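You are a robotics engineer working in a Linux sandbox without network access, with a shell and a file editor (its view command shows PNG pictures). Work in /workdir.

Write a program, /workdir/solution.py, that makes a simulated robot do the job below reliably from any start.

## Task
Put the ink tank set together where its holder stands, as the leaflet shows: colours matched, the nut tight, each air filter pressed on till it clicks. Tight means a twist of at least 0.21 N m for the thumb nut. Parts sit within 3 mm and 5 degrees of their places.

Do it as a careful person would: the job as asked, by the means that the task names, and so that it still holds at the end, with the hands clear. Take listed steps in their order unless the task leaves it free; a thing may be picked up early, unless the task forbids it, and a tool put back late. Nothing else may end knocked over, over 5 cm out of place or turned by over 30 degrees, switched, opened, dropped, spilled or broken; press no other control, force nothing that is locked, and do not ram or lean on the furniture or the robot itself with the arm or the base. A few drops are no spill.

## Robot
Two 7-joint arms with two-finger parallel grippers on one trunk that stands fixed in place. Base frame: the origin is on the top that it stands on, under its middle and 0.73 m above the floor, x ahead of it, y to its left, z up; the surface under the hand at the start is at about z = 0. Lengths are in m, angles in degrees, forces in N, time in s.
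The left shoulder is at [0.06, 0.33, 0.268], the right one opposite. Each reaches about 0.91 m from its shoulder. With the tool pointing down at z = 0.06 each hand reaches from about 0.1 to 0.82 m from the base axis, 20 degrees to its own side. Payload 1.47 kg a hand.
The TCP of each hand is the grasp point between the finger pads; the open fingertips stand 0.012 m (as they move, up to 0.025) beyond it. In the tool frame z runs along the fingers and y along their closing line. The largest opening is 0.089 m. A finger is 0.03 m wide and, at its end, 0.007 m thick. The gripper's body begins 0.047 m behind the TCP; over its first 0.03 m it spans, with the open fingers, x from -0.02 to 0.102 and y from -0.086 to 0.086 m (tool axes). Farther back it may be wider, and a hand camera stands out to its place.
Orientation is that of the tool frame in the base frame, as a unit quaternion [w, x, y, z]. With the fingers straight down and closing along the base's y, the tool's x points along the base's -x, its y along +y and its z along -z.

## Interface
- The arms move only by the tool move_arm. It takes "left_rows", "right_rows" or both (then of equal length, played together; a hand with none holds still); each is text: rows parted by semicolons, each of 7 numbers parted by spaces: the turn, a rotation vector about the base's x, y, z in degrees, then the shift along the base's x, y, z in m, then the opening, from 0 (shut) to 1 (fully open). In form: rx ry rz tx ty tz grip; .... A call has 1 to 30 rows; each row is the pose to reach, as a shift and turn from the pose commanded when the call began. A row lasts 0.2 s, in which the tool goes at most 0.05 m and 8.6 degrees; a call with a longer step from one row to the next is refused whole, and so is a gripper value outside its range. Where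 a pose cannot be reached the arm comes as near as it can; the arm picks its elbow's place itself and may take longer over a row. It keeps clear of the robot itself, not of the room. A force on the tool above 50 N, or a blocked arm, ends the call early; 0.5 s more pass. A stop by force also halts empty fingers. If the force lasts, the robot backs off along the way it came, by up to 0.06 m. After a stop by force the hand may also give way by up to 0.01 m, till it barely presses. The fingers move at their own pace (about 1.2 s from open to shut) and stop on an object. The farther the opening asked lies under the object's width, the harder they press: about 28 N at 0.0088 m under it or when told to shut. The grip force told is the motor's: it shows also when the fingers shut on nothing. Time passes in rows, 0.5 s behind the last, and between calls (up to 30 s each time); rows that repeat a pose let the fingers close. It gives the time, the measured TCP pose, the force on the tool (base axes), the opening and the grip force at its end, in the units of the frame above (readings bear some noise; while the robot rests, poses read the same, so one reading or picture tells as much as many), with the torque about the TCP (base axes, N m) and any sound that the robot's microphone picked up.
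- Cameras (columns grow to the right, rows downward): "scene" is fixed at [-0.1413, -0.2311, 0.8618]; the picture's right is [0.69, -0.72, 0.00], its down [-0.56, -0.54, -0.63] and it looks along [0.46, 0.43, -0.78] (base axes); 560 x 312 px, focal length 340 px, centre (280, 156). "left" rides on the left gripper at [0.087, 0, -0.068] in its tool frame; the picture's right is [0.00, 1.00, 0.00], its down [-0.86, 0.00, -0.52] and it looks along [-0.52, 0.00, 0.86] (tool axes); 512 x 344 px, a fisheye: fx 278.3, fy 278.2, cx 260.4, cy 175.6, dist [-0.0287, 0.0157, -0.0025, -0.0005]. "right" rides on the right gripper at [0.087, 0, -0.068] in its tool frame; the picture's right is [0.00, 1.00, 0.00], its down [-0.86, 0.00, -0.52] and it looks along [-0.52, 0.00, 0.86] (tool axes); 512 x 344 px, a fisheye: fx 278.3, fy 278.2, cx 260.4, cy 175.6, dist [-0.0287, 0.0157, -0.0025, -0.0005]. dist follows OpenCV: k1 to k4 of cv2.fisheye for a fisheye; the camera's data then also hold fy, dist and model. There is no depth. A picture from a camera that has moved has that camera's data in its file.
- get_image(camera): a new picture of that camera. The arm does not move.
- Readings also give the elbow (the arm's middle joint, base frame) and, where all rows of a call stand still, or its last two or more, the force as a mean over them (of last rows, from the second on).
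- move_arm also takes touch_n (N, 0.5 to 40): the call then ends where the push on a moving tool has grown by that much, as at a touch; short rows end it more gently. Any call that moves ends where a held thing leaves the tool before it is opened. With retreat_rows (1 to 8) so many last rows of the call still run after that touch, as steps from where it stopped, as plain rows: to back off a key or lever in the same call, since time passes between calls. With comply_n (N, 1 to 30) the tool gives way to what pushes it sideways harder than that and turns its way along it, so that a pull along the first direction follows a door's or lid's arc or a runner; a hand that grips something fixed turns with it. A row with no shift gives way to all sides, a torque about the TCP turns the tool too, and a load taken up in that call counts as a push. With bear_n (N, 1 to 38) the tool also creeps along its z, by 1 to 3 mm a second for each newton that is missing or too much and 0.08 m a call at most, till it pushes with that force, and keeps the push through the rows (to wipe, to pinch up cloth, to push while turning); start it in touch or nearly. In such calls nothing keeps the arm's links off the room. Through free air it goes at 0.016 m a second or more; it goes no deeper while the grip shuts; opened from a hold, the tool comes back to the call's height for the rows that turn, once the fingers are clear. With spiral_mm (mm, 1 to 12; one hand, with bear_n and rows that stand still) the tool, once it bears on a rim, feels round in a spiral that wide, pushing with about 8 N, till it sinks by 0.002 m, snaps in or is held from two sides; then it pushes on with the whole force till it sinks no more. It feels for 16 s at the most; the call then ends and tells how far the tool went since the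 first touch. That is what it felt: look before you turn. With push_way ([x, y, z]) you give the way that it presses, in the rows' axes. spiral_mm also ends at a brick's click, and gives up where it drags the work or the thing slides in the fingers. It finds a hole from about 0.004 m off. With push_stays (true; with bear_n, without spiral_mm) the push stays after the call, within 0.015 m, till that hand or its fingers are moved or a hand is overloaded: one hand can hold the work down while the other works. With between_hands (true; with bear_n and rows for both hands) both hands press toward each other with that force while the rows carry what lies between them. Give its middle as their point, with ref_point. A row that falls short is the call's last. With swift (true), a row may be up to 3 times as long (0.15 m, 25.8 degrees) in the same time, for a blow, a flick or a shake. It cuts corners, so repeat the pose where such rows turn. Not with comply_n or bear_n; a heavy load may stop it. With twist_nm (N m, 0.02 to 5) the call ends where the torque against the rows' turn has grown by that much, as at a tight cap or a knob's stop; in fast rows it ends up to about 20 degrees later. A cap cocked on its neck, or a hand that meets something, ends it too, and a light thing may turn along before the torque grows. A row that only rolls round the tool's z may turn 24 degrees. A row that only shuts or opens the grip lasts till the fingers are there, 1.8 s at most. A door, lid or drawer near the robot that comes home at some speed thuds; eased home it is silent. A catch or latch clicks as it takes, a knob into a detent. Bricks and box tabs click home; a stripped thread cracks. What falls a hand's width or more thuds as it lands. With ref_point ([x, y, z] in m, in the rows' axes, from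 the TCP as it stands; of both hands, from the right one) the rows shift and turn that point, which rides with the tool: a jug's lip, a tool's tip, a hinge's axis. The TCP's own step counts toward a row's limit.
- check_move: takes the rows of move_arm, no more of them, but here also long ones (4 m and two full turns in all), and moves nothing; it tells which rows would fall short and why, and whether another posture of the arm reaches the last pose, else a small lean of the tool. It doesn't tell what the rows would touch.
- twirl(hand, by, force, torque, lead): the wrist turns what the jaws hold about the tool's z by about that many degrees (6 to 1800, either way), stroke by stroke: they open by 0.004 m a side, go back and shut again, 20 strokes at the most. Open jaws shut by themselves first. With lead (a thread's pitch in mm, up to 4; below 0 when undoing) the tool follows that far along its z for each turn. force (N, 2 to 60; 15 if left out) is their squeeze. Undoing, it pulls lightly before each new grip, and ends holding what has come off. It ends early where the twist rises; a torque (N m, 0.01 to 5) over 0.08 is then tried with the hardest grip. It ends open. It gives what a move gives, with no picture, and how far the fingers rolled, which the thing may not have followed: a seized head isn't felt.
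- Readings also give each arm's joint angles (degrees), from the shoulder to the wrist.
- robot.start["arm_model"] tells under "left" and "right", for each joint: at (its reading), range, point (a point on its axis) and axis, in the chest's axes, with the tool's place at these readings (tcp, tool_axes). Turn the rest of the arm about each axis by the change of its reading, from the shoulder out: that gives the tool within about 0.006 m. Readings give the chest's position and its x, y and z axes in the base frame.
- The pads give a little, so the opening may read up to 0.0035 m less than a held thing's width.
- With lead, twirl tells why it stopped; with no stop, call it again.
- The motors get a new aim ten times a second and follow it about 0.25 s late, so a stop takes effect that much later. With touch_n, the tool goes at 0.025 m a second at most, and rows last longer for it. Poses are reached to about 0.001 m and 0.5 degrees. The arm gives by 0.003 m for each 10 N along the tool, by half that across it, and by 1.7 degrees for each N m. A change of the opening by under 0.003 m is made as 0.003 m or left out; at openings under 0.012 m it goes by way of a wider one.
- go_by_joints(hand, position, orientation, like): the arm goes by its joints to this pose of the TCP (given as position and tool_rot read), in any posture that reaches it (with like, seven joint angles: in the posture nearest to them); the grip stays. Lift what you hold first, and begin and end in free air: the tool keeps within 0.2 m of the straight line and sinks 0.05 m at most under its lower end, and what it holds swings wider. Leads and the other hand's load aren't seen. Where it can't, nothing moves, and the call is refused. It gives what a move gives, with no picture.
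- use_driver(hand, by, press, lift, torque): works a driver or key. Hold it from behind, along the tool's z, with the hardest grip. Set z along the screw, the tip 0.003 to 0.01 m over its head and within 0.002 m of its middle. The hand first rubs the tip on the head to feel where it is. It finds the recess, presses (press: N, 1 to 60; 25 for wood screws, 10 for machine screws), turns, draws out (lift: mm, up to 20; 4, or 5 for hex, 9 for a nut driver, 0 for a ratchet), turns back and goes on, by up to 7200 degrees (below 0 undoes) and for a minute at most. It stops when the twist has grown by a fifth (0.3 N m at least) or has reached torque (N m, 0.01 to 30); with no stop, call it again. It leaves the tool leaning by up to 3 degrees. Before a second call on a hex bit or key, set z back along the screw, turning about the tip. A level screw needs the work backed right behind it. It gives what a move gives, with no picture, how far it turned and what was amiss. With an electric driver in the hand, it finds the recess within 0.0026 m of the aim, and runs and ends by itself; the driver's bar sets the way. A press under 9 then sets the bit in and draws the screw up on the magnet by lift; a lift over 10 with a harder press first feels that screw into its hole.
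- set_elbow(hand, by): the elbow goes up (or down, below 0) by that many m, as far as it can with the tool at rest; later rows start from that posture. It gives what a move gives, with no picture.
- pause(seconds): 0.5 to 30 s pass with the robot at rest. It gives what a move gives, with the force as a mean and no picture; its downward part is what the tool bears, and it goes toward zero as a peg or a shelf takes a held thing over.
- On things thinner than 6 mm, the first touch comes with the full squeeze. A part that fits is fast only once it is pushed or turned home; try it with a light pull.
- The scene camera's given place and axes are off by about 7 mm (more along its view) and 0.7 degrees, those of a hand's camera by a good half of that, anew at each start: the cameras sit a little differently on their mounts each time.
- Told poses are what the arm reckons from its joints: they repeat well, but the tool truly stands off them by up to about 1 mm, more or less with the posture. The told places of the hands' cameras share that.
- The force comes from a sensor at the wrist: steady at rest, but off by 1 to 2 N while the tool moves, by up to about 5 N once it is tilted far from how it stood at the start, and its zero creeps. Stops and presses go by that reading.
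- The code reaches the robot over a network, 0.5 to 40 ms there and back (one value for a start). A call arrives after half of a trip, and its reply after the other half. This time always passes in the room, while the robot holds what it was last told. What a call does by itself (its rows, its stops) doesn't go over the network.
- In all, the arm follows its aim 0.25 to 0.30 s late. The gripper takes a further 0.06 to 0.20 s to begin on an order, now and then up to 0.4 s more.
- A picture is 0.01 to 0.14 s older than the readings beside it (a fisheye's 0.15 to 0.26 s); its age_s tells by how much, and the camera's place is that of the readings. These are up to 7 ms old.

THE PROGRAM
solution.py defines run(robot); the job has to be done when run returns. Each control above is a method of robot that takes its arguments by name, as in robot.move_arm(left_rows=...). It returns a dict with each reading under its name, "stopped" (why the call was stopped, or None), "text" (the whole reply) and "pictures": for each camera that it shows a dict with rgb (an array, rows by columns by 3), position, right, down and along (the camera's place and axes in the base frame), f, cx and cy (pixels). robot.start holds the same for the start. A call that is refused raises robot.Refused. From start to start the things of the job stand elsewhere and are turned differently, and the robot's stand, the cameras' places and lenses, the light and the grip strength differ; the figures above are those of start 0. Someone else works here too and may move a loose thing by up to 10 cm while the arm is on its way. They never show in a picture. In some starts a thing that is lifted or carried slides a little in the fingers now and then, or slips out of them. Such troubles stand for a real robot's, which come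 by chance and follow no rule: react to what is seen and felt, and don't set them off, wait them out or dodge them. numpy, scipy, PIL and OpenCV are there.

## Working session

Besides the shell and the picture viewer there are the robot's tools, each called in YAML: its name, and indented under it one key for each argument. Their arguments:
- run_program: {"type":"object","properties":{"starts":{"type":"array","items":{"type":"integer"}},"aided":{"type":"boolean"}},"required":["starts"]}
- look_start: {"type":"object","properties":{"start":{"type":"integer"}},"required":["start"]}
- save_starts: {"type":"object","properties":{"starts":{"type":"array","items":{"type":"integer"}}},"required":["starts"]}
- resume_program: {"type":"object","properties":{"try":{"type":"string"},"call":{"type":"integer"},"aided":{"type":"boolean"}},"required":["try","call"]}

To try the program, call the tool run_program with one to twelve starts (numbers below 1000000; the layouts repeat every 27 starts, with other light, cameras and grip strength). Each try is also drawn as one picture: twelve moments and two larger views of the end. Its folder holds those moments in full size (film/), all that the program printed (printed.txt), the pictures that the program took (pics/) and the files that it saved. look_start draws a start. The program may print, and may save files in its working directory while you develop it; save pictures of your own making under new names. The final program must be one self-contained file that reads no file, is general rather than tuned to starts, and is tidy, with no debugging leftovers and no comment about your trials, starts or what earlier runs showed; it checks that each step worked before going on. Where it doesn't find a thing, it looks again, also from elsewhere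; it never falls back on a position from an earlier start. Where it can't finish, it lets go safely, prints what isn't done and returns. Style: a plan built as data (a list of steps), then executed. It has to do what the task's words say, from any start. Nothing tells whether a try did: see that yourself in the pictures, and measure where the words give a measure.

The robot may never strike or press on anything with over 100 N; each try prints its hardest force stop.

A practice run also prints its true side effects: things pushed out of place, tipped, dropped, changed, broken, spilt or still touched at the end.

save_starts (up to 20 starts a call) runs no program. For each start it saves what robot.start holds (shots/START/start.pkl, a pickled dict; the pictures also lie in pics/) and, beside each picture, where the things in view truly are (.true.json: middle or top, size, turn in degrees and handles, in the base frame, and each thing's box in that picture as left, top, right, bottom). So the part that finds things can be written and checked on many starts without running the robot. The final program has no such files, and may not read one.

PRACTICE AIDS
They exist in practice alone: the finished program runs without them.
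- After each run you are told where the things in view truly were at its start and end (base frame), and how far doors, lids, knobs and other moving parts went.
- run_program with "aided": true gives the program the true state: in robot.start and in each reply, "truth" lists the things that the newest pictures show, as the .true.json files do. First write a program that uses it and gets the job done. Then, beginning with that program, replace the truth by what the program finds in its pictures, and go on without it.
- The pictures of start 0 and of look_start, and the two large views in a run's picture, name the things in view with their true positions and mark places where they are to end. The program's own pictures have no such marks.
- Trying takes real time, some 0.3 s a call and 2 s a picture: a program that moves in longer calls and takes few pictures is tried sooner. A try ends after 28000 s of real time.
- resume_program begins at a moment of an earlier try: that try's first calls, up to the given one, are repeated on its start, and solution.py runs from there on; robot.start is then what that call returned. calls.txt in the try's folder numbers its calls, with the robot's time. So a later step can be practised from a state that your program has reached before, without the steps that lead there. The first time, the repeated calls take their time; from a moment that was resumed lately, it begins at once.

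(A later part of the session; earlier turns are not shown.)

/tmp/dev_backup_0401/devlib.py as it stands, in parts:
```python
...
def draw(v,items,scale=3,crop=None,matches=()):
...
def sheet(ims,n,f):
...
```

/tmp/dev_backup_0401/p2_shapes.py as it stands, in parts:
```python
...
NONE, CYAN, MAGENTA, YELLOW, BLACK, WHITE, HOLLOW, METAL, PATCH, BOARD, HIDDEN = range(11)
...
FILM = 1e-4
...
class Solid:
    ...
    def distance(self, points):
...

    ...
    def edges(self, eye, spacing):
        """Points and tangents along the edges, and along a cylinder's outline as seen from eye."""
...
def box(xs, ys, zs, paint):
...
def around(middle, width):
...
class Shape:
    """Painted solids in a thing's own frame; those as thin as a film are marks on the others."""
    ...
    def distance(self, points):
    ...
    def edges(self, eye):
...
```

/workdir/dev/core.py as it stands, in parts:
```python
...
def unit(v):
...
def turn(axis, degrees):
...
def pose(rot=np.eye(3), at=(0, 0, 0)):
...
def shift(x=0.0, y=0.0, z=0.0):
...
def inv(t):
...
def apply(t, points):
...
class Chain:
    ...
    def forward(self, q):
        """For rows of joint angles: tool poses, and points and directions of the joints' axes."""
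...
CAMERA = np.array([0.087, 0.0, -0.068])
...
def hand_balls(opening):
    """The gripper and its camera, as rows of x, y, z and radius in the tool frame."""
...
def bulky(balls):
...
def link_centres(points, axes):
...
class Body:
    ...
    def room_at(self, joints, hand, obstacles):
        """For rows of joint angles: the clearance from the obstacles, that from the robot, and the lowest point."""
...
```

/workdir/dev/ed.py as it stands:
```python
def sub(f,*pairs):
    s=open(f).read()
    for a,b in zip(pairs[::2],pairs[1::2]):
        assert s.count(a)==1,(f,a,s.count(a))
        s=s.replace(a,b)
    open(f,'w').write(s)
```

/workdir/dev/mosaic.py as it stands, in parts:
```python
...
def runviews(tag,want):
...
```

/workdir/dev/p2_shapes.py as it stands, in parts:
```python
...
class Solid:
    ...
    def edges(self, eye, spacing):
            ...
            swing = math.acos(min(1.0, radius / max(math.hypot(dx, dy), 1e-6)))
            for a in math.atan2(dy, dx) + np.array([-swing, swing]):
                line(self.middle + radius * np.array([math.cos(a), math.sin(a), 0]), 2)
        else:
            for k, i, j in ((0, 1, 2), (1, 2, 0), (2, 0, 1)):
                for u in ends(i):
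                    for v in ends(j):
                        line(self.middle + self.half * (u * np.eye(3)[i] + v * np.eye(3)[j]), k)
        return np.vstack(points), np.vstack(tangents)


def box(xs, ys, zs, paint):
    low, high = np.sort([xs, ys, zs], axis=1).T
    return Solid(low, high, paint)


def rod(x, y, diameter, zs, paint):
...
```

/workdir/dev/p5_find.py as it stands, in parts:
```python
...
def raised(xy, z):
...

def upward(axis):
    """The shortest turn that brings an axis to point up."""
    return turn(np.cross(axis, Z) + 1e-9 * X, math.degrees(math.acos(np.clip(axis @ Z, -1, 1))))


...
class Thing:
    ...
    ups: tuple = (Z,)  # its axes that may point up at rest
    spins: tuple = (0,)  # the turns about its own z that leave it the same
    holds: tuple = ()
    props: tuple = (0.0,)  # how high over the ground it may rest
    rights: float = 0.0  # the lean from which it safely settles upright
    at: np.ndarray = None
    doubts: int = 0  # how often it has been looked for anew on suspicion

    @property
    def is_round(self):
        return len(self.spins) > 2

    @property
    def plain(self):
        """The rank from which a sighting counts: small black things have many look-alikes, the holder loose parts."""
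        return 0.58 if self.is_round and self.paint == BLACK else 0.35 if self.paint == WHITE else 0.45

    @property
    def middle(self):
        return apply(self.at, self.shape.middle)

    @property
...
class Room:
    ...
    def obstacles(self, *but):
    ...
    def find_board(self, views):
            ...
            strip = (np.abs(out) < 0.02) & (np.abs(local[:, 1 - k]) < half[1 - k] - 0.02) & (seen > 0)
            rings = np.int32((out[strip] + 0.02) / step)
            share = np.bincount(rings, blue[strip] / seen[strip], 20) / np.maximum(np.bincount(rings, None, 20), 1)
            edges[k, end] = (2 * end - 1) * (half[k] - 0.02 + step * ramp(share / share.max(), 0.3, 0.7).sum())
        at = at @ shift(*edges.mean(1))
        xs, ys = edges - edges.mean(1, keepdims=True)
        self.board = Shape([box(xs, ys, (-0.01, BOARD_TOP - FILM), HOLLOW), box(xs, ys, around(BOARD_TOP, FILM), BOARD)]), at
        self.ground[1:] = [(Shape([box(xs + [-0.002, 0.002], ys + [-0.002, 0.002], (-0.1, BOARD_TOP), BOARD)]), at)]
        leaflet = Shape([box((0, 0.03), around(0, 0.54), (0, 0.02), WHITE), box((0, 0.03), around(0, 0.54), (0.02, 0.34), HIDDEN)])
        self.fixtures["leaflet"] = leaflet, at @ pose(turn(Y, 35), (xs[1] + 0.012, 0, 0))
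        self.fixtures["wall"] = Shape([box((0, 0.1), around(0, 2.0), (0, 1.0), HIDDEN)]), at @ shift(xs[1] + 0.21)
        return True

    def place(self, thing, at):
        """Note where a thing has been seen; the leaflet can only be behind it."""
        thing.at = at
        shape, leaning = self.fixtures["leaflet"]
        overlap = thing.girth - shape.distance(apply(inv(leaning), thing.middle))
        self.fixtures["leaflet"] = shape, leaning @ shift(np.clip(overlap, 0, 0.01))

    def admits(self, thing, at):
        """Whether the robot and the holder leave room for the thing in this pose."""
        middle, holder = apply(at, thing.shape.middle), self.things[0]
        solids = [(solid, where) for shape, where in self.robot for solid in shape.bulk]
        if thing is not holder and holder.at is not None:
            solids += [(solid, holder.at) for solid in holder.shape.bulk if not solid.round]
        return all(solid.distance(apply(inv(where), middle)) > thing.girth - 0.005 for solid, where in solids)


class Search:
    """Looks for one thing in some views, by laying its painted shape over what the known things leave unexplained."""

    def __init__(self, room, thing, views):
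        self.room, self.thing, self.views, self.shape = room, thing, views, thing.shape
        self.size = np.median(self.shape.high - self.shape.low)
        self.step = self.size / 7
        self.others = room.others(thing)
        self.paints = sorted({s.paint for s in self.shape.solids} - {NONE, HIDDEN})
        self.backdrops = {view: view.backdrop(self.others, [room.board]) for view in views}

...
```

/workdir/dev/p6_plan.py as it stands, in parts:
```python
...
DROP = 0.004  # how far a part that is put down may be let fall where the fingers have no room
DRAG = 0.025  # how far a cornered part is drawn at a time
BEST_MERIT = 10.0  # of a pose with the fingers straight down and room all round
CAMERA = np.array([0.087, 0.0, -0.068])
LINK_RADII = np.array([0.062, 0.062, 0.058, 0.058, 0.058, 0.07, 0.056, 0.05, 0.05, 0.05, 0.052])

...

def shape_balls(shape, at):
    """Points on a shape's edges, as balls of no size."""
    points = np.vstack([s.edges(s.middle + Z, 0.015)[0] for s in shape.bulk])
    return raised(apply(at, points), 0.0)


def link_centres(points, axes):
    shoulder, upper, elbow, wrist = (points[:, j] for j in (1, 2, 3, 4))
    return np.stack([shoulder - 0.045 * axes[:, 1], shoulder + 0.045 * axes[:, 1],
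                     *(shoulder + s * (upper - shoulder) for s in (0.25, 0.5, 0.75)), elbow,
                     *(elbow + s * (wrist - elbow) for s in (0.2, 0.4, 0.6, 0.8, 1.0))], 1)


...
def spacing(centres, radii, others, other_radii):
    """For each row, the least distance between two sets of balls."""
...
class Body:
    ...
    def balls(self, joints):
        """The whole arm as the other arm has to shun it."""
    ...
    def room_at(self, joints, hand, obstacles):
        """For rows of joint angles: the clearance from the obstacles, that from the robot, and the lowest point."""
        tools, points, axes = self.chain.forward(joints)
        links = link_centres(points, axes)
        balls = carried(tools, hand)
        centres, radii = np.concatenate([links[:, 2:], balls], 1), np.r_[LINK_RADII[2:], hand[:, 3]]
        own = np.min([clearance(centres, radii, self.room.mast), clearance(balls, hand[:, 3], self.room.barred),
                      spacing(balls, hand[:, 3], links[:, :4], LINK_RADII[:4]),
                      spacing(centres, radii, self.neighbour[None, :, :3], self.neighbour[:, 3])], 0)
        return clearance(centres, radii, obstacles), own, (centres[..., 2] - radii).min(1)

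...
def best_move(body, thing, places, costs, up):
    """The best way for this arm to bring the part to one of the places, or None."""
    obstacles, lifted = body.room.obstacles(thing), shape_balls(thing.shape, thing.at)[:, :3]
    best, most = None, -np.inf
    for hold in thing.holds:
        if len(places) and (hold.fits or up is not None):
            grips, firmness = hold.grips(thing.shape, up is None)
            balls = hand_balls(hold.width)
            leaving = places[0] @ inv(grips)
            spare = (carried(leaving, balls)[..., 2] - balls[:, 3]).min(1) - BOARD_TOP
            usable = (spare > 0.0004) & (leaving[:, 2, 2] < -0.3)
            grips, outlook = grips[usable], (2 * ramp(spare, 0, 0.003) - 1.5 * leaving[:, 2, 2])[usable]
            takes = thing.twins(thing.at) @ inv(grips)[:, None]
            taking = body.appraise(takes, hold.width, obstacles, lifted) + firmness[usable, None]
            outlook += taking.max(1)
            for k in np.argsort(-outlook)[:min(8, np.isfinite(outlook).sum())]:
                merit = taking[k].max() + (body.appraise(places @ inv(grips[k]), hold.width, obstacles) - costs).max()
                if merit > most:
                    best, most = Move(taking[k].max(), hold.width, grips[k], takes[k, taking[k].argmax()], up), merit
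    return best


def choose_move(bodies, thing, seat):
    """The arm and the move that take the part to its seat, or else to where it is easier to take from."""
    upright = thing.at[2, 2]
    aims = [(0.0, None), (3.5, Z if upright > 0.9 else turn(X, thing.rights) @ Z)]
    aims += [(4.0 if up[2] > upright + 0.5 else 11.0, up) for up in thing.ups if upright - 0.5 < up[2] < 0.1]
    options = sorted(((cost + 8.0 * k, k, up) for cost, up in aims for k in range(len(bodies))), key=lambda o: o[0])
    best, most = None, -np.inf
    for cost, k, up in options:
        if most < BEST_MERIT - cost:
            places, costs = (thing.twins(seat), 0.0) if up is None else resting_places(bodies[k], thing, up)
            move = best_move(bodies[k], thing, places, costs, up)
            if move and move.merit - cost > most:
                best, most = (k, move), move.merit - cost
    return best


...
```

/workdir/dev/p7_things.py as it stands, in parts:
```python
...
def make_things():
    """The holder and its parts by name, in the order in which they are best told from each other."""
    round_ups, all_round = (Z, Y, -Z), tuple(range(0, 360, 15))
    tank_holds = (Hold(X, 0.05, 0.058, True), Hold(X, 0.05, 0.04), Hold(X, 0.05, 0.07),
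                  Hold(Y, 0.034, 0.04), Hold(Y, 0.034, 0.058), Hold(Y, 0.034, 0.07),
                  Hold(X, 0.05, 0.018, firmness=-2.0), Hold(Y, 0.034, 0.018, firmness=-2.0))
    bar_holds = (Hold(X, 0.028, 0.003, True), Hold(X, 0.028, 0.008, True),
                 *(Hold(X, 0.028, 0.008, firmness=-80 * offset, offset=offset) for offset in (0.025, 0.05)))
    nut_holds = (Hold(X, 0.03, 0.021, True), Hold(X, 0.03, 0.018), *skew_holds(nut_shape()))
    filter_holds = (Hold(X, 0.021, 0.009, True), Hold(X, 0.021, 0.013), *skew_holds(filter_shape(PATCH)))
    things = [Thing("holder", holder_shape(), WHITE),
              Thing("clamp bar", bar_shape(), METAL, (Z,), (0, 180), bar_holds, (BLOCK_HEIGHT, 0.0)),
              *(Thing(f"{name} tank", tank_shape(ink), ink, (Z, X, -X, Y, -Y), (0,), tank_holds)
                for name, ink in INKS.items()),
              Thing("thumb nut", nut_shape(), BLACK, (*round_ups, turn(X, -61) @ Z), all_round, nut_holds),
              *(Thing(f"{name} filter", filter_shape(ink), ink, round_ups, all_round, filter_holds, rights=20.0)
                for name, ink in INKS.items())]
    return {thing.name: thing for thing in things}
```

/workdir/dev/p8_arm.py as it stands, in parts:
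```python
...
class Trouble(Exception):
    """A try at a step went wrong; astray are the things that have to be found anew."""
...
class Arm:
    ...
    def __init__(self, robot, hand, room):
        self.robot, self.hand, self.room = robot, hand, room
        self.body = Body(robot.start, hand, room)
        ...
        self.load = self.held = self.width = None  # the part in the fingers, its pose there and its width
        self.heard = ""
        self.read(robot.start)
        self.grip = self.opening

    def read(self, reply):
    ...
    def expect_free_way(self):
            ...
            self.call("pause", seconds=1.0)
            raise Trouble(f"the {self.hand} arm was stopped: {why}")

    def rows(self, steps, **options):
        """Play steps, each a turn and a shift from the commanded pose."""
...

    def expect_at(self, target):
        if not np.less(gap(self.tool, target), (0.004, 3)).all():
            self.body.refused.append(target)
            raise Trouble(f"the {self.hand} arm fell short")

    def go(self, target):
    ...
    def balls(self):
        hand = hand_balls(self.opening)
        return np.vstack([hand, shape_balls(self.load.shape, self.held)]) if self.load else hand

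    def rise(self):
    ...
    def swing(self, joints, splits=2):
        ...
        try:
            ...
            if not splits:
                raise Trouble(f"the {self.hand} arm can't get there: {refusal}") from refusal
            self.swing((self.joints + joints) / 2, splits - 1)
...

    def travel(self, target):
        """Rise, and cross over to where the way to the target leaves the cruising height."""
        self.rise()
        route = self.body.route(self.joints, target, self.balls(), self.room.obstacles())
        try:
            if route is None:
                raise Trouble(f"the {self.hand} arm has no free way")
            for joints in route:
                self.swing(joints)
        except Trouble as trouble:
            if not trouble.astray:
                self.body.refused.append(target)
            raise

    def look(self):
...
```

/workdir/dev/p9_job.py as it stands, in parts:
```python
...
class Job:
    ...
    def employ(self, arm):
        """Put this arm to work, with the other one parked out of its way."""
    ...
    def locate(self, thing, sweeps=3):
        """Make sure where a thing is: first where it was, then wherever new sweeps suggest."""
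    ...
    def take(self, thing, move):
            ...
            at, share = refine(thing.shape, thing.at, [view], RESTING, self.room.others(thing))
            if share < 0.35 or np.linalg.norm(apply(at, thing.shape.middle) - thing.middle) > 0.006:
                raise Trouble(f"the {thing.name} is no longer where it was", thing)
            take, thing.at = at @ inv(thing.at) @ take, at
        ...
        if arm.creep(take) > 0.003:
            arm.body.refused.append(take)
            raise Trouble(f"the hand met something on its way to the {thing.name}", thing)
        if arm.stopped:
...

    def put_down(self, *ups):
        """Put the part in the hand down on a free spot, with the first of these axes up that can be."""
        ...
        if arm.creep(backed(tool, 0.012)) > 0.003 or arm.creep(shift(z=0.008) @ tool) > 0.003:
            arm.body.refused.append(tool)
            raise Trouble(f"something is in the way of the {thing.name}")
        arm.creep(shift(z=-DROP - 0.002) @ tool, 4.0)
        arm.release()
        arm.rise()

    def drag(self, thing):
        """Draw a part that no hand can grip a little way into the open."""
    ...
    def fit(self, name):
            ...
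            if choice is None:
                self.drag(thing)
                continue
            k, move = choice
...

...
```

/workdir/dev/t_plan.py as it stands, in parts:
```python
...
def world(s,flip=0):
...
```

```bash
cd /workdir/dev; awk '$1+0>=1100 && $1+0<=1225' ../runs/017_start67/log.txt | grep -E "search|move L" | cut -c1-140 | awk 'NR%3!=1'; python3 tr.py 017_start67 yellow air | tail -22 | awk '$1>1090 && $1<1200' | cut -c1-100; for s in 61 64 79; do n=$(grep "DROP clamp" ../runs/017_start$s/log.txt | awk '{print $1}'); awk -v a=$n '$1+0>=a && $1+0<=a+75' ../runs/017_start$s/log.txt | grep -E "search" | cut -c1-190 | head -4; done; grep -h "search clamp bar" ../runs/015*/log.txt | grep -o "q [0-9.]* sh [0-9.]*" | awk '{print $4}' | sort | tr '\n' ' '
```

```text
1115  1762   search yellow filter pic 264 3 views: [395.0 41.9 30.0] tilt 179.8 yaw 15.2 q 0.94 sh 0.48
1115  1762   move L merit 6.9 w 0.021 up [0. 1. 0.] tool [390.5 24.6 36.0] tilt 120.2 yaw 75.4 held [3.8 0.0 18.5]
1147  1810   search yellow filter pic 272 3 views: [395.1 41.7 30.0] tilt 179.8 yaw 7.7 q 0.94 sh 0.49
1147  1810   move L merit 6.9 w 0.021 up [0. 1. 0.] tool [388.3 25.2 36.0] tilt 120.2 yaw 67.9 held [3.8 0.0 18.5]
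1179  1853   search yellow filter pic 280 3 views: [396.6 41.4 30.0] tilt 179.8 yaw 3.7 q 0.94 sh 0.47
1179  1853   move L merit 6.9 w 0.021 up [0. 1. 0.] tool [388.7 25.3 36.0] tilt 120.2 yaw 63.9 held [3.8 0.0 18.5]
1211  1896   search yellow filter pic 288 3 views: [396.5 41.3 30.0] tilt 179.8 yaw 3.8 q 0.94 sh 0.46
1211  1896   move L merit 6.9 w 0.021 up [0. 1. 0.] tool [388.7 25.2 36.0] tilt 120.2 yaw 64.0 held [3.8 0.0 18.5]
 577   844   search clamp bar pic 145 3 views: [276.9 64.9 9.3] tilt 35.3 yaw 108.5 q 0.82 sh 0.27
 586   858   search clamp bar pic 148 3 views: [206.4 38.4 14.7] tilt 44.7 yaw 105.1 q 0.87 sh 0.18
 616   903   search clamp bar pic 158 10 views: [534.3 68.0 -4.8] tilt 19.1 yaw 0.7 q 0.93 sh 0.65 | [536.4 274.3 0.1] tilt 0.2 yaw 0.6 q 0.91 sh 0.51 | [272.6 59.0 19.0] tilt 38.5 yaw 108.8
 625   928   search clamp bar pic 161 3 views: [539.6 -25.4 -1.0] tilt 0.5 yaw 0.5 q 0.99 sh 0.54
 543   827   search clamp bar pic 136 3 views: [257.7 157.0 62.9] tilt 0.4 yaw 102.6 q 0.77 sh 0.22
 573   873   search clamp bar pic 146 10 views: [538.2 65.7 -4.8] tilt 9.5 yaw -0.4 q 0.83 sh 0.68 | [539.1 289.6 0.0] tilt 0.0 yaw 0.2 q 0.85 sh 0.65
 582   896   search clamp bar pic 149 3 views: [539.2 96.6 0.0] tilt 0.0 yaw -0.0 q 0.88 sh 0.66 | [539.1 -8.1 -1.6] tilt 0.3 yaw -0.1 q 0.97 sh 0.55
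 591   907   search clamp bar pic 152 3 views: [536.1 32.0 -4.9] tilt 15.4 yaw -0.0 q 0.93 sh 0.52
 628   936   search clamp bar pic 157 3 views: 
 658   981   search clamp bar pic 167 10 views: [542.1 35.5 -7.1] tilt 0.3 yaw -0.2 q 0.94 sh 0.78 | [289.7 177.7 50.9] tilt 14.1 yaw 1.6 q 0.80 sh 0.54 | [161.3 174.0 -1.4] tilt 12.2 yaw -0
 667   999   search clamp bar pic 170 3 views: [536.4 -6.6 -5.0] tilt 13.5 yaw 0.2 q 0.94 sh 0.55
 676  1009   search clamp bar pic 173 3 views: [538.8 -31.5 -1.1] tilt 0.5 yaw 0.2 q 0.92 sh 0.39
0.52 0.73 0.74 0.75 0.75 0.77 0.79 0.81 0.82 0.85 0.85 0.85 0.86 0.89 0.89 0.89 0.89 0.90 0.90 0.90 0.90 
```

```bash
cd /workdir/dev; cat > crop.py <<'E'
"""crop.py RUN:pic,pic:x,y,z ... : crops round a point"""
from mosaic import *
ims=[]
for a in sys.argv[1:]:
    tag,p,c=a.split(':'); c=np.array([float(x) for x in c.split(',')])
    for v in runviews(tag,[int(x) for x in p.split(',')]):
        v.lens.white=np.percentile(v.raw.reshape(-1,3),97,axis=0); ims.append(draw(v,[],float(os.environ.get('S',1.3)),(c,(330,250))))
sheet(ims,3,'/tmp/a.png')
E
python3 crop.py 017_start61:143,144,145:.274,.052,.024 017_start64:134,135,136:.28,.154,.059 017_start79:155,156,157:.163,.14,.005; python3 tr.py 017_start67 "yellow air" | tail -8 | cut -c1-90; grep -h "DROP clamp" ../runs/017*/log.txt | cut -c12-60 | tr '\n' ';'
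```

```text
1294 move_arm yellow air filter [0.26, 0.139, 0.121] -80.0 0
1308 move_arm yellow air filter [0.26, 0.139, 0.121] -80.0 1
1309 move_arm yellow air filter [0.26, 0.138, 0.121] -80.0 1
1310 move_arm yellow air filter [0.26, 0.139, 0.121] -80.0 1
1312 move_arm yellow air filter [0.261, 0.139, 0.121] -80.0 1
1313 move_arm yellow air filter [0.26, 0.138, 0.12] -80.0 1
1314 move_arm yellow air filter [0.26, 0.139, 0.12] -80.0 2
1315 move_arm yellow air filter [0.26, 0.139, 0.12] -80.0 0
DROP clamp bar over [235.4 189.2 176.6];DROP clamp bar way [242.1 24.3 177.8];DROP clamp bar over [260.8 163.0 178.0];DROP clamp bar here [231.5 -65.2 163.1];DROP clamp bar way [257.2 162.2 177.3];DROP clamp bar here [232.4 -66.5 170.3];DROP clamp bar here [232.1 -64.9 137.6];DROP clamp bar over [225.3 151.5 177.6];
```

View /tmp/a.png

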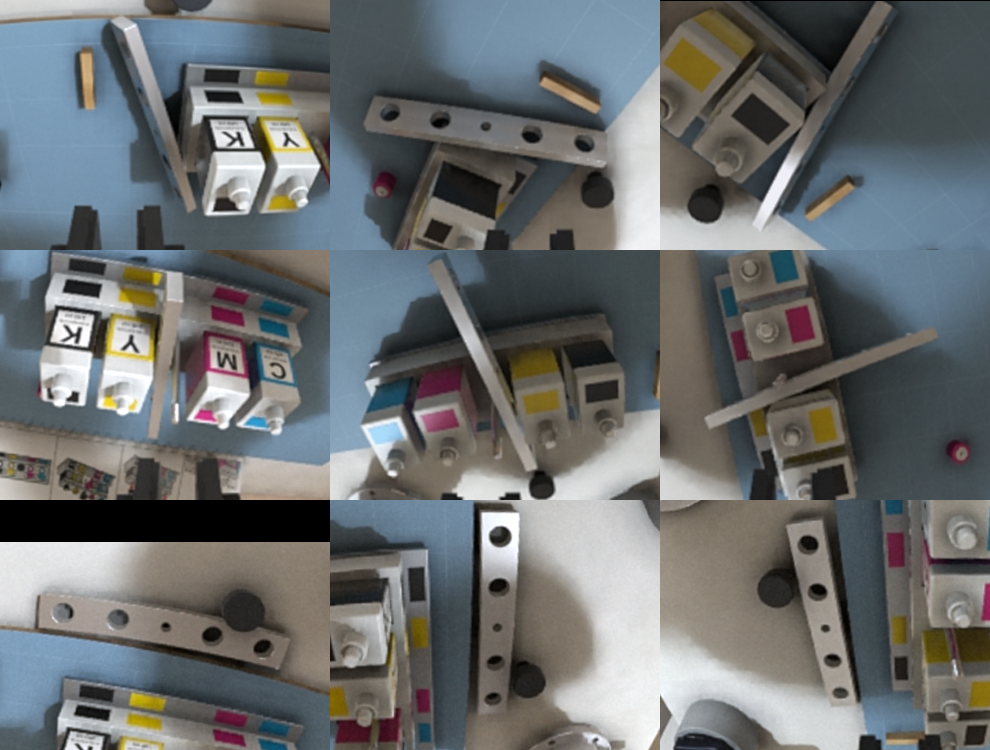

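```bash
cd /workdir/dev
cat > selfc2.py <<'E'
from t_plan import *
D=pickle.load(open('/tmp/selfc.pkl','rb')); st,th,room,B=world(0); C=B[0].chain
q=np.array([d[2] for d in D]); bad=np.array([d[4] for d in D]); op=np.array([d[3] for d in D])
T,P,A=C.forward(q); sh=C.shoulder
def col(p): return np.hypot(np.linalg.norm(p[...,:2]-sh[:2],axis=-1),np.maximum(p[...,2]-sh[2],0))
fl=T[:,:3,3]-.2*T[:,:3,2]
F=dict(j5=col(P[:,4]),j6=col(P[:,5]),j7=col(P[:,6]),flange=col(fl),body=col(T[:,:3,3]-.12*T[:,:3,2]),cam=col(T[:,:3,3]+T[:,:3,:3]@CAMERA),tip=col(T[:,:3,3]+.02*T[:,:3,2]))
for k in np.flatnonzero(bad):
    own=B[0].room_at(q[k:k+1],bulky(hand_balls(op[k])),[])[1][0]
    print(D[k][0],D[k][1],q[k].round().astype(int),' '.join('%s %.3f'%(n,v[k]) for n,v in F.items()),'own %.3f'%own) if k%2 or 1 else 0
for n,v in F.items(): print(n,np.sort(v[~bad])[[0,3,10,30,100]].round(3))
print(P[0].round(3)[[4,5,6]]-T[0,:3,3],T[0,:3,2])
E
python3 selfc2.py | awk '!s[$1 $3 $4 $5]++' | cut -c1-170
```

```text
013_start28 107 [  4 -26  -2 167 -16  76 -14] j5 0.204 j6 0.204 j7 0.197 flange 0.225 body 0.180 cam 0.210 tip 0.114 own 0.027
013_start28 126 [  3 -19  -2 168 -17  69 -12] j5 0.199 j6 0.199 j7 0.198 flange 0.226 body 0.181 cam 0.210 tip 0.115 own 0.027
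013_start28 142 [  2 -25  -1 167 -15  76 166] j5 0.205 j6 0.205 j7 0.197 flange 0.226 body 0.181 cam 0.109 tip 0.114 own 0.025
013_start28 249 [  1 -19   0 169 -16  68 168] j5 0.198 j6 0.198 j7 0.196 flange 0.225 body 0.180 cam 0.108 tip 0.114 own 0.021
013_start44 88 [-144  -37  -18  173   11   77 -152] j5 0.177 j6 0.177 j7 0.173 flange 0.199 body 0.158 cam 0.108 tip 0.110 own 0.008
013_start44 107 [-153  -36   -8  173   16   79   23] j5 0.177 j6 0.177 j7 0.171 flange 0.197 body 0.157 cam 0.183 tip 0.110 own 0.007
013_start44 111 [-152  -34   -7  174   16   76   23] j5 0.172 j6 0.172 j7 0.170 flange 0.196 body 0.155 cam 0.180 tip 0.110 own 0.005
013_start44 130 [-37 -20  -3 173 -22  64 -14] j5 0.173 j6 0.173 j7 0.177 flange 0.204 body 0.163 cam 0.189 tip 0.111 own 0.009
013_start44 149 [-39 -18  -2 173 -22  62 166] j5 0.175 j6 0.175 j7 0.179 flange 0.206 body 0.164 cam 0.110 tip 0.112 own 0.010
013_start44 168 [-39 -30  -1 174 -20  73 162] j5 0.172 j6 0.172 j7 0.172 flange 0.198 body 0.157 cam 0.109 tip 0.110 own 0.003
013_start44 187 [-36 -31  -4 173 -21  76 -18] j5 0.175 j6 0.175 j7 0.172 flange 0.199 body 0.158 cam 0.183 tip 0.109 own 0.005
017_start80 395 [-58 -47   0 181  27  37 105] j5 0.133 j6 0.133 j7 0.211 flange 0.202 body 0.217 cam 0.185 tip 0.249 own 0.050
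017_start80 411 [-141  -51   27  178   59   92 -146] j5 0.150 j6 0.150 j7 0.170 flange 0.176 body 0.171 cam 0.204 tip 0.210 own 0.039
017_start80 428 [-137  -47   20  178   54   88 -145] j5 0.151 j6 0.151 j7 0.170 flange 0.177 body 0.170 cam 0.199 tip 0.206 own 0.041
017_start80 445 [-139  -49   24  178   58   90 -145] j5 0.149 j6 0.149 j7 0.170 flange 0.176 body 0.170 cam 0.203 tip 0.209 own 0.040
017_start80 462 [-138  -48   22  178   56   89 -145] j5 0.151 j6 0.151 j7 0.170 flange 0.177 body 0.170 cam 0.201 tip 0.207 own 0.041
017_start80 530 [-140  -50   25  178   58   91 -146] j5 0.149 j6 0.149 j7 0.170 flange 0.175 body 0.170 cam 0.203 tip 0.209 own 0.039
j5 [0.133 0.134 0.136 0.146 0.164]
j6 [0.133 0.134 0.136 0.146 0.164]
j7 [0.16  0.166 0.171 0.173 0.183]
flange [0.176 0.178 0.182 0.186 0.203]
body [0.15  0.157 0.163 0.169 0.175]
cam [0.109 0.116 0.12  0.135 0.14 ]
tip [0.102 0.102 0.106 0.119 0.129]
[[-0.0643  0.0398  0.2469]
 [-0.0643  0.0398  0.2469]
 [-0.0003 -0.0002  0.1499]] [-0.0006 -0.0004 -1.    ]
```

```bash
cd /workdir/dev; cat >> selfc2.py <<'E'
r=np.linalg.norm(P[:,5,:2]-sh[:2],axis=1); z=P[:,5,2]; sel=np.flatnonzero((F['j5']<.158)); seen=set()
for k in sel[np.argsort(z[sel])]:
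    key=(round(r[k]*150),round(z[k]*100),bad[k])
    if key not in seen: seen.add(key); print('W','BAD' if bad[k] else 'ok ','r %.3f z %.3f'%(r[k],z[k]),'j5 %.0f j6 %.0f'%tuple(q[k,4:6]),end=' | ')
E
python3 selfc2.py | tail -1 | cut -c1-1500
```

```text
W ok  r 0.150 z 0.171 j5 -84 j6 40 | W ok  r 0.153 z 0.216 j5 -67 j6 49 | W ok  r 0.134 z 0.219 j5 -69 j6 48 | W ok  r 0.144 z 0.274 j5 -56 j6 51 | W ok  r 0.153 z 0.275 j5 4 j6 23 | W ok  r 0.152 z 0.275 j5 5 j6 23 | W ok  r 0.143 z 0.284 j5 -5 j6 35 | W BAD r 0.121 z 0.322 j5 27 j6 37 | W ok  r 0.141 z 0.329 j5 -39 j6 70 | W ok  r 0.118 z 0.330 j5 -46 j6 68 | W ok  r 0.126 z 0.330 j5 -3 j6 47 | W BAD r 0.133 z 0.336 j5 58 j6 90 | W ok  r 0.115 z 0.338 j5 -36 j6 65 | W ok  r 0.125 z 0.339 j5 -0 j6 50 | W ok  r 0.120 z 0.343 j5 6 j6 72 | W ok  r 0.125 z 0.353 j5 -0 j6 64 | W ok  r 0.103 z 0.372 j5 -1 j6 66 | W ok  r 0.102 z 0.377 j5 -1 j6 67 | W ok  r 0.094 z 0.386 j5 0 j6 72 | 
```

```bash
cd /workdir/dev; cat > selfc3.py <<'E'
from t_plan import *
D=pickle.load(open('/tmp/selfc.pkl','rb')); st,th,room,B=world(0); C=B[0].chain
q=np.array([d[2] for d in D]); anybad=np.array([d[4] for d in D]); bad=anybad&np.array(['017' in d[0] for d in D])
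T,P,A=C.forward(q); res=[]
for a,b,c,d in product(np.arange(-.1,.11,.02),np.arange(-.1,.11,.025),(0,-.05,-.1,.05),(0,.04,.08,-.04)):
    w=P[:,5]+a*A[:,5]+d*unit(P[:,6]+.1*A[:,6]*0-P[:,5]); s=P[:,1]+b*A[:,1]+c*Z; dist=np.linalg.norm(w-s,axis=1)
    res.append(((dist[~anybad]<dist[bad].max()+.002).sum(),np.ptp(dist[bad]).round(3),round(a,3),round(b,3),c,d,dist[bad].max().round(3)))
for r in sorted(res)[:8]: print(*r)
E
python3 selfc3.py
```

```text
0 0.008 0.04 -0.025 -0.05 0 0.154
0 0.009 0.02 -0.05 -0.05 0 0.166
0 0.01 0.08 0.025 0 0 0.11
0 0.012 0.04 -0.05 -0.1 0 0.198
0 0.018 0.06 -0.025 -0.05 0 0.154
0 0.019 0.04 -0.05 -0.05 0 0.166
0 0.02 0.04 -0.075 -0.1 0 0.21
0 0.023 0.04 -0.0 -0.05 0.04 0.156
```

```bash
cd /workdir/dev; cat > selfc3.py <<'E'
from t_plan import *
D=pickle.load(open('/tmp/selfc.pkl','rb')); st,th,room,B=world(0); C=B[0].chain
q=np.array([d[2] for d in D]); anybad=np.array([d[4] for d in D]); bad=anybad&np.array(['017' in d[0] for d in D])
T,P,A=C.forward(q); L=link_centres(P,A)
for a in .04,.06,.08:
    w=P[:,5]+a*A[:,5]; d=np.linalg.norm(w[:,None]-L[:,:2],axis=-1).min(1)-.062; d2=np.linalg.norm(w-P[:,1],axis=-1)
    print(a,np.unique(d[bad].round(3)),np.sort(d[~anybad])[[0,1,3,10,30,100]].round(3),'|',np.unique(d2[bad].round(3)),np.sort(d2[~anybad])[[0,1,3,10,30,100]].round(3))
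print(A[0,5].round(2),C.axes[5].round(2),B[1].chain.axes[5].round(2),B[1].chain.at.round(),C.at.round())
E
python3 selfc3.py
```

```text
0.04 [0.054 0.055 0.056 0.057 0.058 0.062 0.064] [0.058 0.058 0.069 0.071 0.08  0.101] | [0.12  0.121 0.123] [0.124 0.124 0.142 0.147 0.152 0.168]
0.06 [0.046 0.05  0.051 0.052 0.053 0.057 0.058] [0.049 0.05  0.066 0.068 0.081 0.102] | [0.108 0.109 0.112 0.12 ] [0.122 0.123 0.14  0.141 0.147 0.174]
0.08 [0.041 0.043 0.044 0.045] [0.044 0.045 0.049 0.058 0.075 0.104] | [0.098 0.099 0.103 0.104 0.123] [0.124 0.125 0.128 0.135 0.145 0.181]
[ 0.53  0.85 -0.  ] [ 0.42  0.91 -0.  ] [-0.65  0.76 -0.  ] [  18.   21.   22.   84.   -8.   77. -139.] [  61.  -38.  -49.  129.  -28.   79. -155.]
```

```bash
cd /workdir/dev; python3 - <<'E'
from ed import sub
import re
s=open('p5_find.py').read()
a=s.index('    def place(self, thing, at):'); b=s.index('\n\nclass Search')
s=s[:a]+'''    def place(self, thing, at):
        """Note where a thing has been seen; the leaflet can only be behind it."""
        thing.at = at
        shape, leaning = self.fixtures["leaflet"]
        self.fixtures["leaflet"] = shape, leaning @ shift(max(0.0, overlap(thing.shape.outline(at), shape, leaning)))

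    def admits(self, thing, at):
        """Whether what stands fast leaves room for the thing in this pose."""
        points, holder = thing.shape.outline(at), self.things[0]
        fast = [*self.robot, self.ground[0], self.board]
        if thing is not holder and holder.at is not None:
            fast += [(solid, holder.at) for solid in holder.shape.bulk[1:] if not solid.round]
        return overlap(points, *self.fixtures["leaflet"]) < 0.009 and all(overlap(points, *one) < 0.005 for one in fast)
'''+s[b:]
s=s.replace('''    @property
    def girth(self):
        """How near its middle can come to anything else."""
        return (self.shape.high - self.shape.low).min() / 2

''','')
open('p5_find.py','w').write(s)
sub('p5_find.py','''        leaflet = Shape([box((0, 0.03), around(0, 0.54), (0, 0.02), WHITE), box((0, 0.03), around(0, 0.54), (0.02, 0.34), HIDDEN)])
''','''        leaflet = Shape([box((0, 0.04), around(0, 0.54), (-0.04, 0.34), HIDDEN),
                         box(around(0, FILM), around(0, 0.54), (0, 0.02), WHITE)])
''','''def upward(axis):''','''def overlap(points, shape, at):
    """How deep the points reach into a shape (below 0: how far they stay off it)."""
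    return -shape.distance(apply(inv(at), points)).min()


def upward(axis):''')
sub('p2_shapes.py','''        return np.vstack(points), np.vstack(tangents)


def finger_reach''','''        return np.vstack(points), np.vstack(tangents)

    def outline(self, at):
        """A few points on its edges when it is in this pose."""
        return apply(at, np.vstack([s.edges(s.middle + Z, 0.015)[0] for s in self.bulk]))


def finger_reach''')
sub('p6_plan.py','''def shape_balls(shape, at):
    """Points on a shape's edges, as balls of no size."""
    points = np.vstack([s.edges(s.middle + Z, 0.015)[0] for s in shape.bulk])
    return raised(apply(at, points), 0.0)


''','',
'0.05, 0.05, 0.05, 0.052])','0.05, 0.05, 0.05, 0.052, 0.045])',
'''for s in (0.2, 0.4, 0.6, 0.8, 1.0))], 1)''','''for s in (0.2, 0.4, 0.6, 0.8, 1.0)),
                     wrist + 0.08 * axes[:, 5]], 1)''',
'''                      spacing(balls, hand[:, 3], links[:, :4], LINK_RADII[:4]),
''','''                      spacing(balls, hand[:, 3], links[:, :4], LINK_RADII[:4]),
                      spacing(links[:, -1:], LINK_RADII[-1:], links[:, :2], LINK_RADII[:2]),
''',
'shape_balls(thing.shape, thing.at)[:, :3]\n    best','thing.shape.outline(thing.at)\n    best',
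'shape_balls(thing.shape, thing.at)[:, :3]','thing.shape.outline(thing.at)',
'''    aims = [(0.0, None), (3.5,''','''    aims = [(0.0, None)] * (seat is not None) + [(3.5,''',
'''    """The arm and the move that take the part to its seat, or else to where it is easier to take from."""''',
'''    """The arm and the move that take the part to its seat (if any), or else to where it is easier to take from."""''',
'DRAG = 0.025 ','DRAG = 0.03 ')
sub('p7_things.py','''round_ups, all_round = (Z, Y, -Z), tuple(range(0, 360, 15))''','''nut_ups, filter_ups = (Z, Y, -Z, turn(X, -61) @ Z), (Z, Y, turn(X, -151) @ Z)
    all_round = tuple(range(0, 360, 15))''','(*round_ups, turn(X, -61) @ Z)','nut_ups','ink, round_ups,','ink, filter_ups,')
sub('p8_arm.py','np.vstack([hand, shape_balls(self.load.shape, self.held)])','np.vstack([hand, raised(self.load.shape.outline(self.held), 0.0)])',
'''        self.heard = ""
        self.read(robot.start)''','''        self.goal = None  # the pose that it last set out for
        self.heard = ""
        self.read(robot.start)''',
'''            self.body.refused.append(target)
            raise Trouble(f"the {self.hand} arm fell short")
''','''            raise self.give_up(f"the {self.hand} arm fell short")
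''',
'''    def expect_at(self, target):
''','''    def give_up(self, why, *astray):
        """The trouble to raise where the goal can't be got to; it won't be chosen again."""
        self.body.refused.append(self.goal)
        return Trouble(why, *astray)

    def expect_at(self, target):
''',
'''            raise Trouble(f"the {self.hand} arm was stopped: {why}")''','''            raise self.give_up(f"the {self.hand} arm was stopped: {why}")''',
'''raise Trouble(f"the {self.hand} arm can't get there: {refusal}")''','''raise self.give_up(f"the {self.hand} arm can't get there: {refusal}")''',
'''        self.rise()
        route = self.body.route(self.joints, target, self.balls(), self.room.obstacles())
        try:
            if route is None:
                raise Trouble(f"the {self.hand} arm has no free way")
            for joints in route:
                self.swing(joints)
        except Trouble as trouble:
            if not trouble.astray:
                self.body.refused.append(target)
            raise
''','''        self.rise()
        self.goal = target
        route = self.body.route(self.joints, target, self.balls(), self.room.obstacles())
        if route is None:
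            raise self.give_up(f"the {self.hand} arm has no free way")
        for joints in route:
            self.swing(joints)
''','self.goal = None  #','self.goal = np.eye(4)  #')
sub('p9_job.py',
'''            if share < 0.35 or np.linalg.norm(apply(at, thing.shape.middle) - thing.middle) > 0.006:
''','''            if share < 0.35 - 0.12 * thing.doubts or math.dist(apply(at, thing.shape.middle), thing.middle) > 0.006:
                thing.doubts += 1
''',
'''            arm.body.refused.append(take)
            raise Trouble(f"the hand met''','''            raise arm.give_up(f"the hand met''',
'''            arm.body.refused.append(tool)
            raise Trouble(f"something is''','''            raise arm.give_up(f"something is''',
'''            arm.body.refused.append(tool)
            raise Trouble(f"the hand met something on its way to the {thing.name}", thing)
        arm.rows(np.outer(np.linspace(0.1, 1, 10), [0, 0, 0, *way]), bear_n=6)
        arm.rise()
''','''            raise arm.give_up(f"the hand met something on its way to the {thing.name}", thing)
        arm.rows(np.outer(np.arange(1, 31) / 30, [0, 0, 0, *way]), bear_n=5)
        arm.rise()

    def free(self, thing):
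        """Make room for a grip on a cornered part: put a neighbour aside, or else draw the part into the open."""
        points = thing.shape.outline(thing.at)
        nearness = {other: overlap(points, other.shape, other.at) for other in self.room.things[1:]
                    if other is not thing and other.at is not None}
        for other in sorted(nearness, key=nearness.get, reverse=True):
            choice = nearness[other] > -0.03 and self.locate(other, 1) and choose_move(self.bodies, other, None)
            if choice:
                k, move = choice
                self.employ(self.arms[k])
                self.take(other, move)
                self.put_down(move.up, *other.ups)
                return
        self.drag(thing)
''',
'''                self.drag(thing)
                continue''','''                self.free(thing)
                continue''')
E
sh mk.sh tail.py; python3 t_lost.py 017_start79 clamp_bar 155-157 158-167;  python3 t_lost.py 017_start61 clamp_bar 149-158; python3 t_lost.py 017_start67 yellow_filter 262-264 270-272;  python3 t_lost.py 015_start49 black_filter 206-215 225-234 241-250 | grep -v seeds
```

```text
155-157 seeds [[144, 190], [240, 738], [508, 78], [260, 138], [192, -390], [496, -130], [68, 14], [384, 530]]
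    [504.  99.  27.] tilt 22 q 0.96 sh 0.43 t 1.5
158-167 seeds [[144, 190], [268, 170], [228, -390], [148, -390], [536, 310], [176, 486], [520, -138], [52, -34], [656, 466], [536, 66], [-28, -390], [160, -106]]
     t 8.3
149-158 seeds [[172, 58], [308, 78], [276, 178], [528, 122], [528, 62], [524, 302], [64, -14], [172, 494], [156, -126], [140, -390], [648, 462], [300, -242]]
    [273.  56.  23.] tilt 38 q 0.77 sh 0.50 | [171.  70.   4.] tilt 0 q 0.97 sh 0.21 t 21.3
262-264 seeds [[394, 41], [283, 137]]
    [394.  41.  19.] tilt 151 q 0.99 sh 1.00 t 0.5
270-272 seeds [[394, 41], [283, 140], [283, 120]]
    [394.  41.  19.] tilt 151 q 0.98 sh 1.00 t 0.5
    [533. 250.  14.] tilt 90 q 0.88 sh 0.73 | [535. 251.  10.] tilt 151 q 0.90 sh 0.62 | [308. 226.  48.] tilt 159 q 0.85 sh 0.19 t 18.7
    [536. 257.  10.] tilt 151 q 0.92 sh 0.48 | [536. -47.  10.] tilt 90 q 0.83 sh 0.33 | [-18. 748.  10.] tilt 90 q 0.63 sh 0.25 | [ 61. -13.  10.] tilt 151 q 0.78 sh 0.22 | [309.  99.  61.] tilt 151 q 0.89 sh 0.18 t 15.1
    [537. 254.   9.] tilt 151 q 0.92 sh 0.60 t 6.7
```

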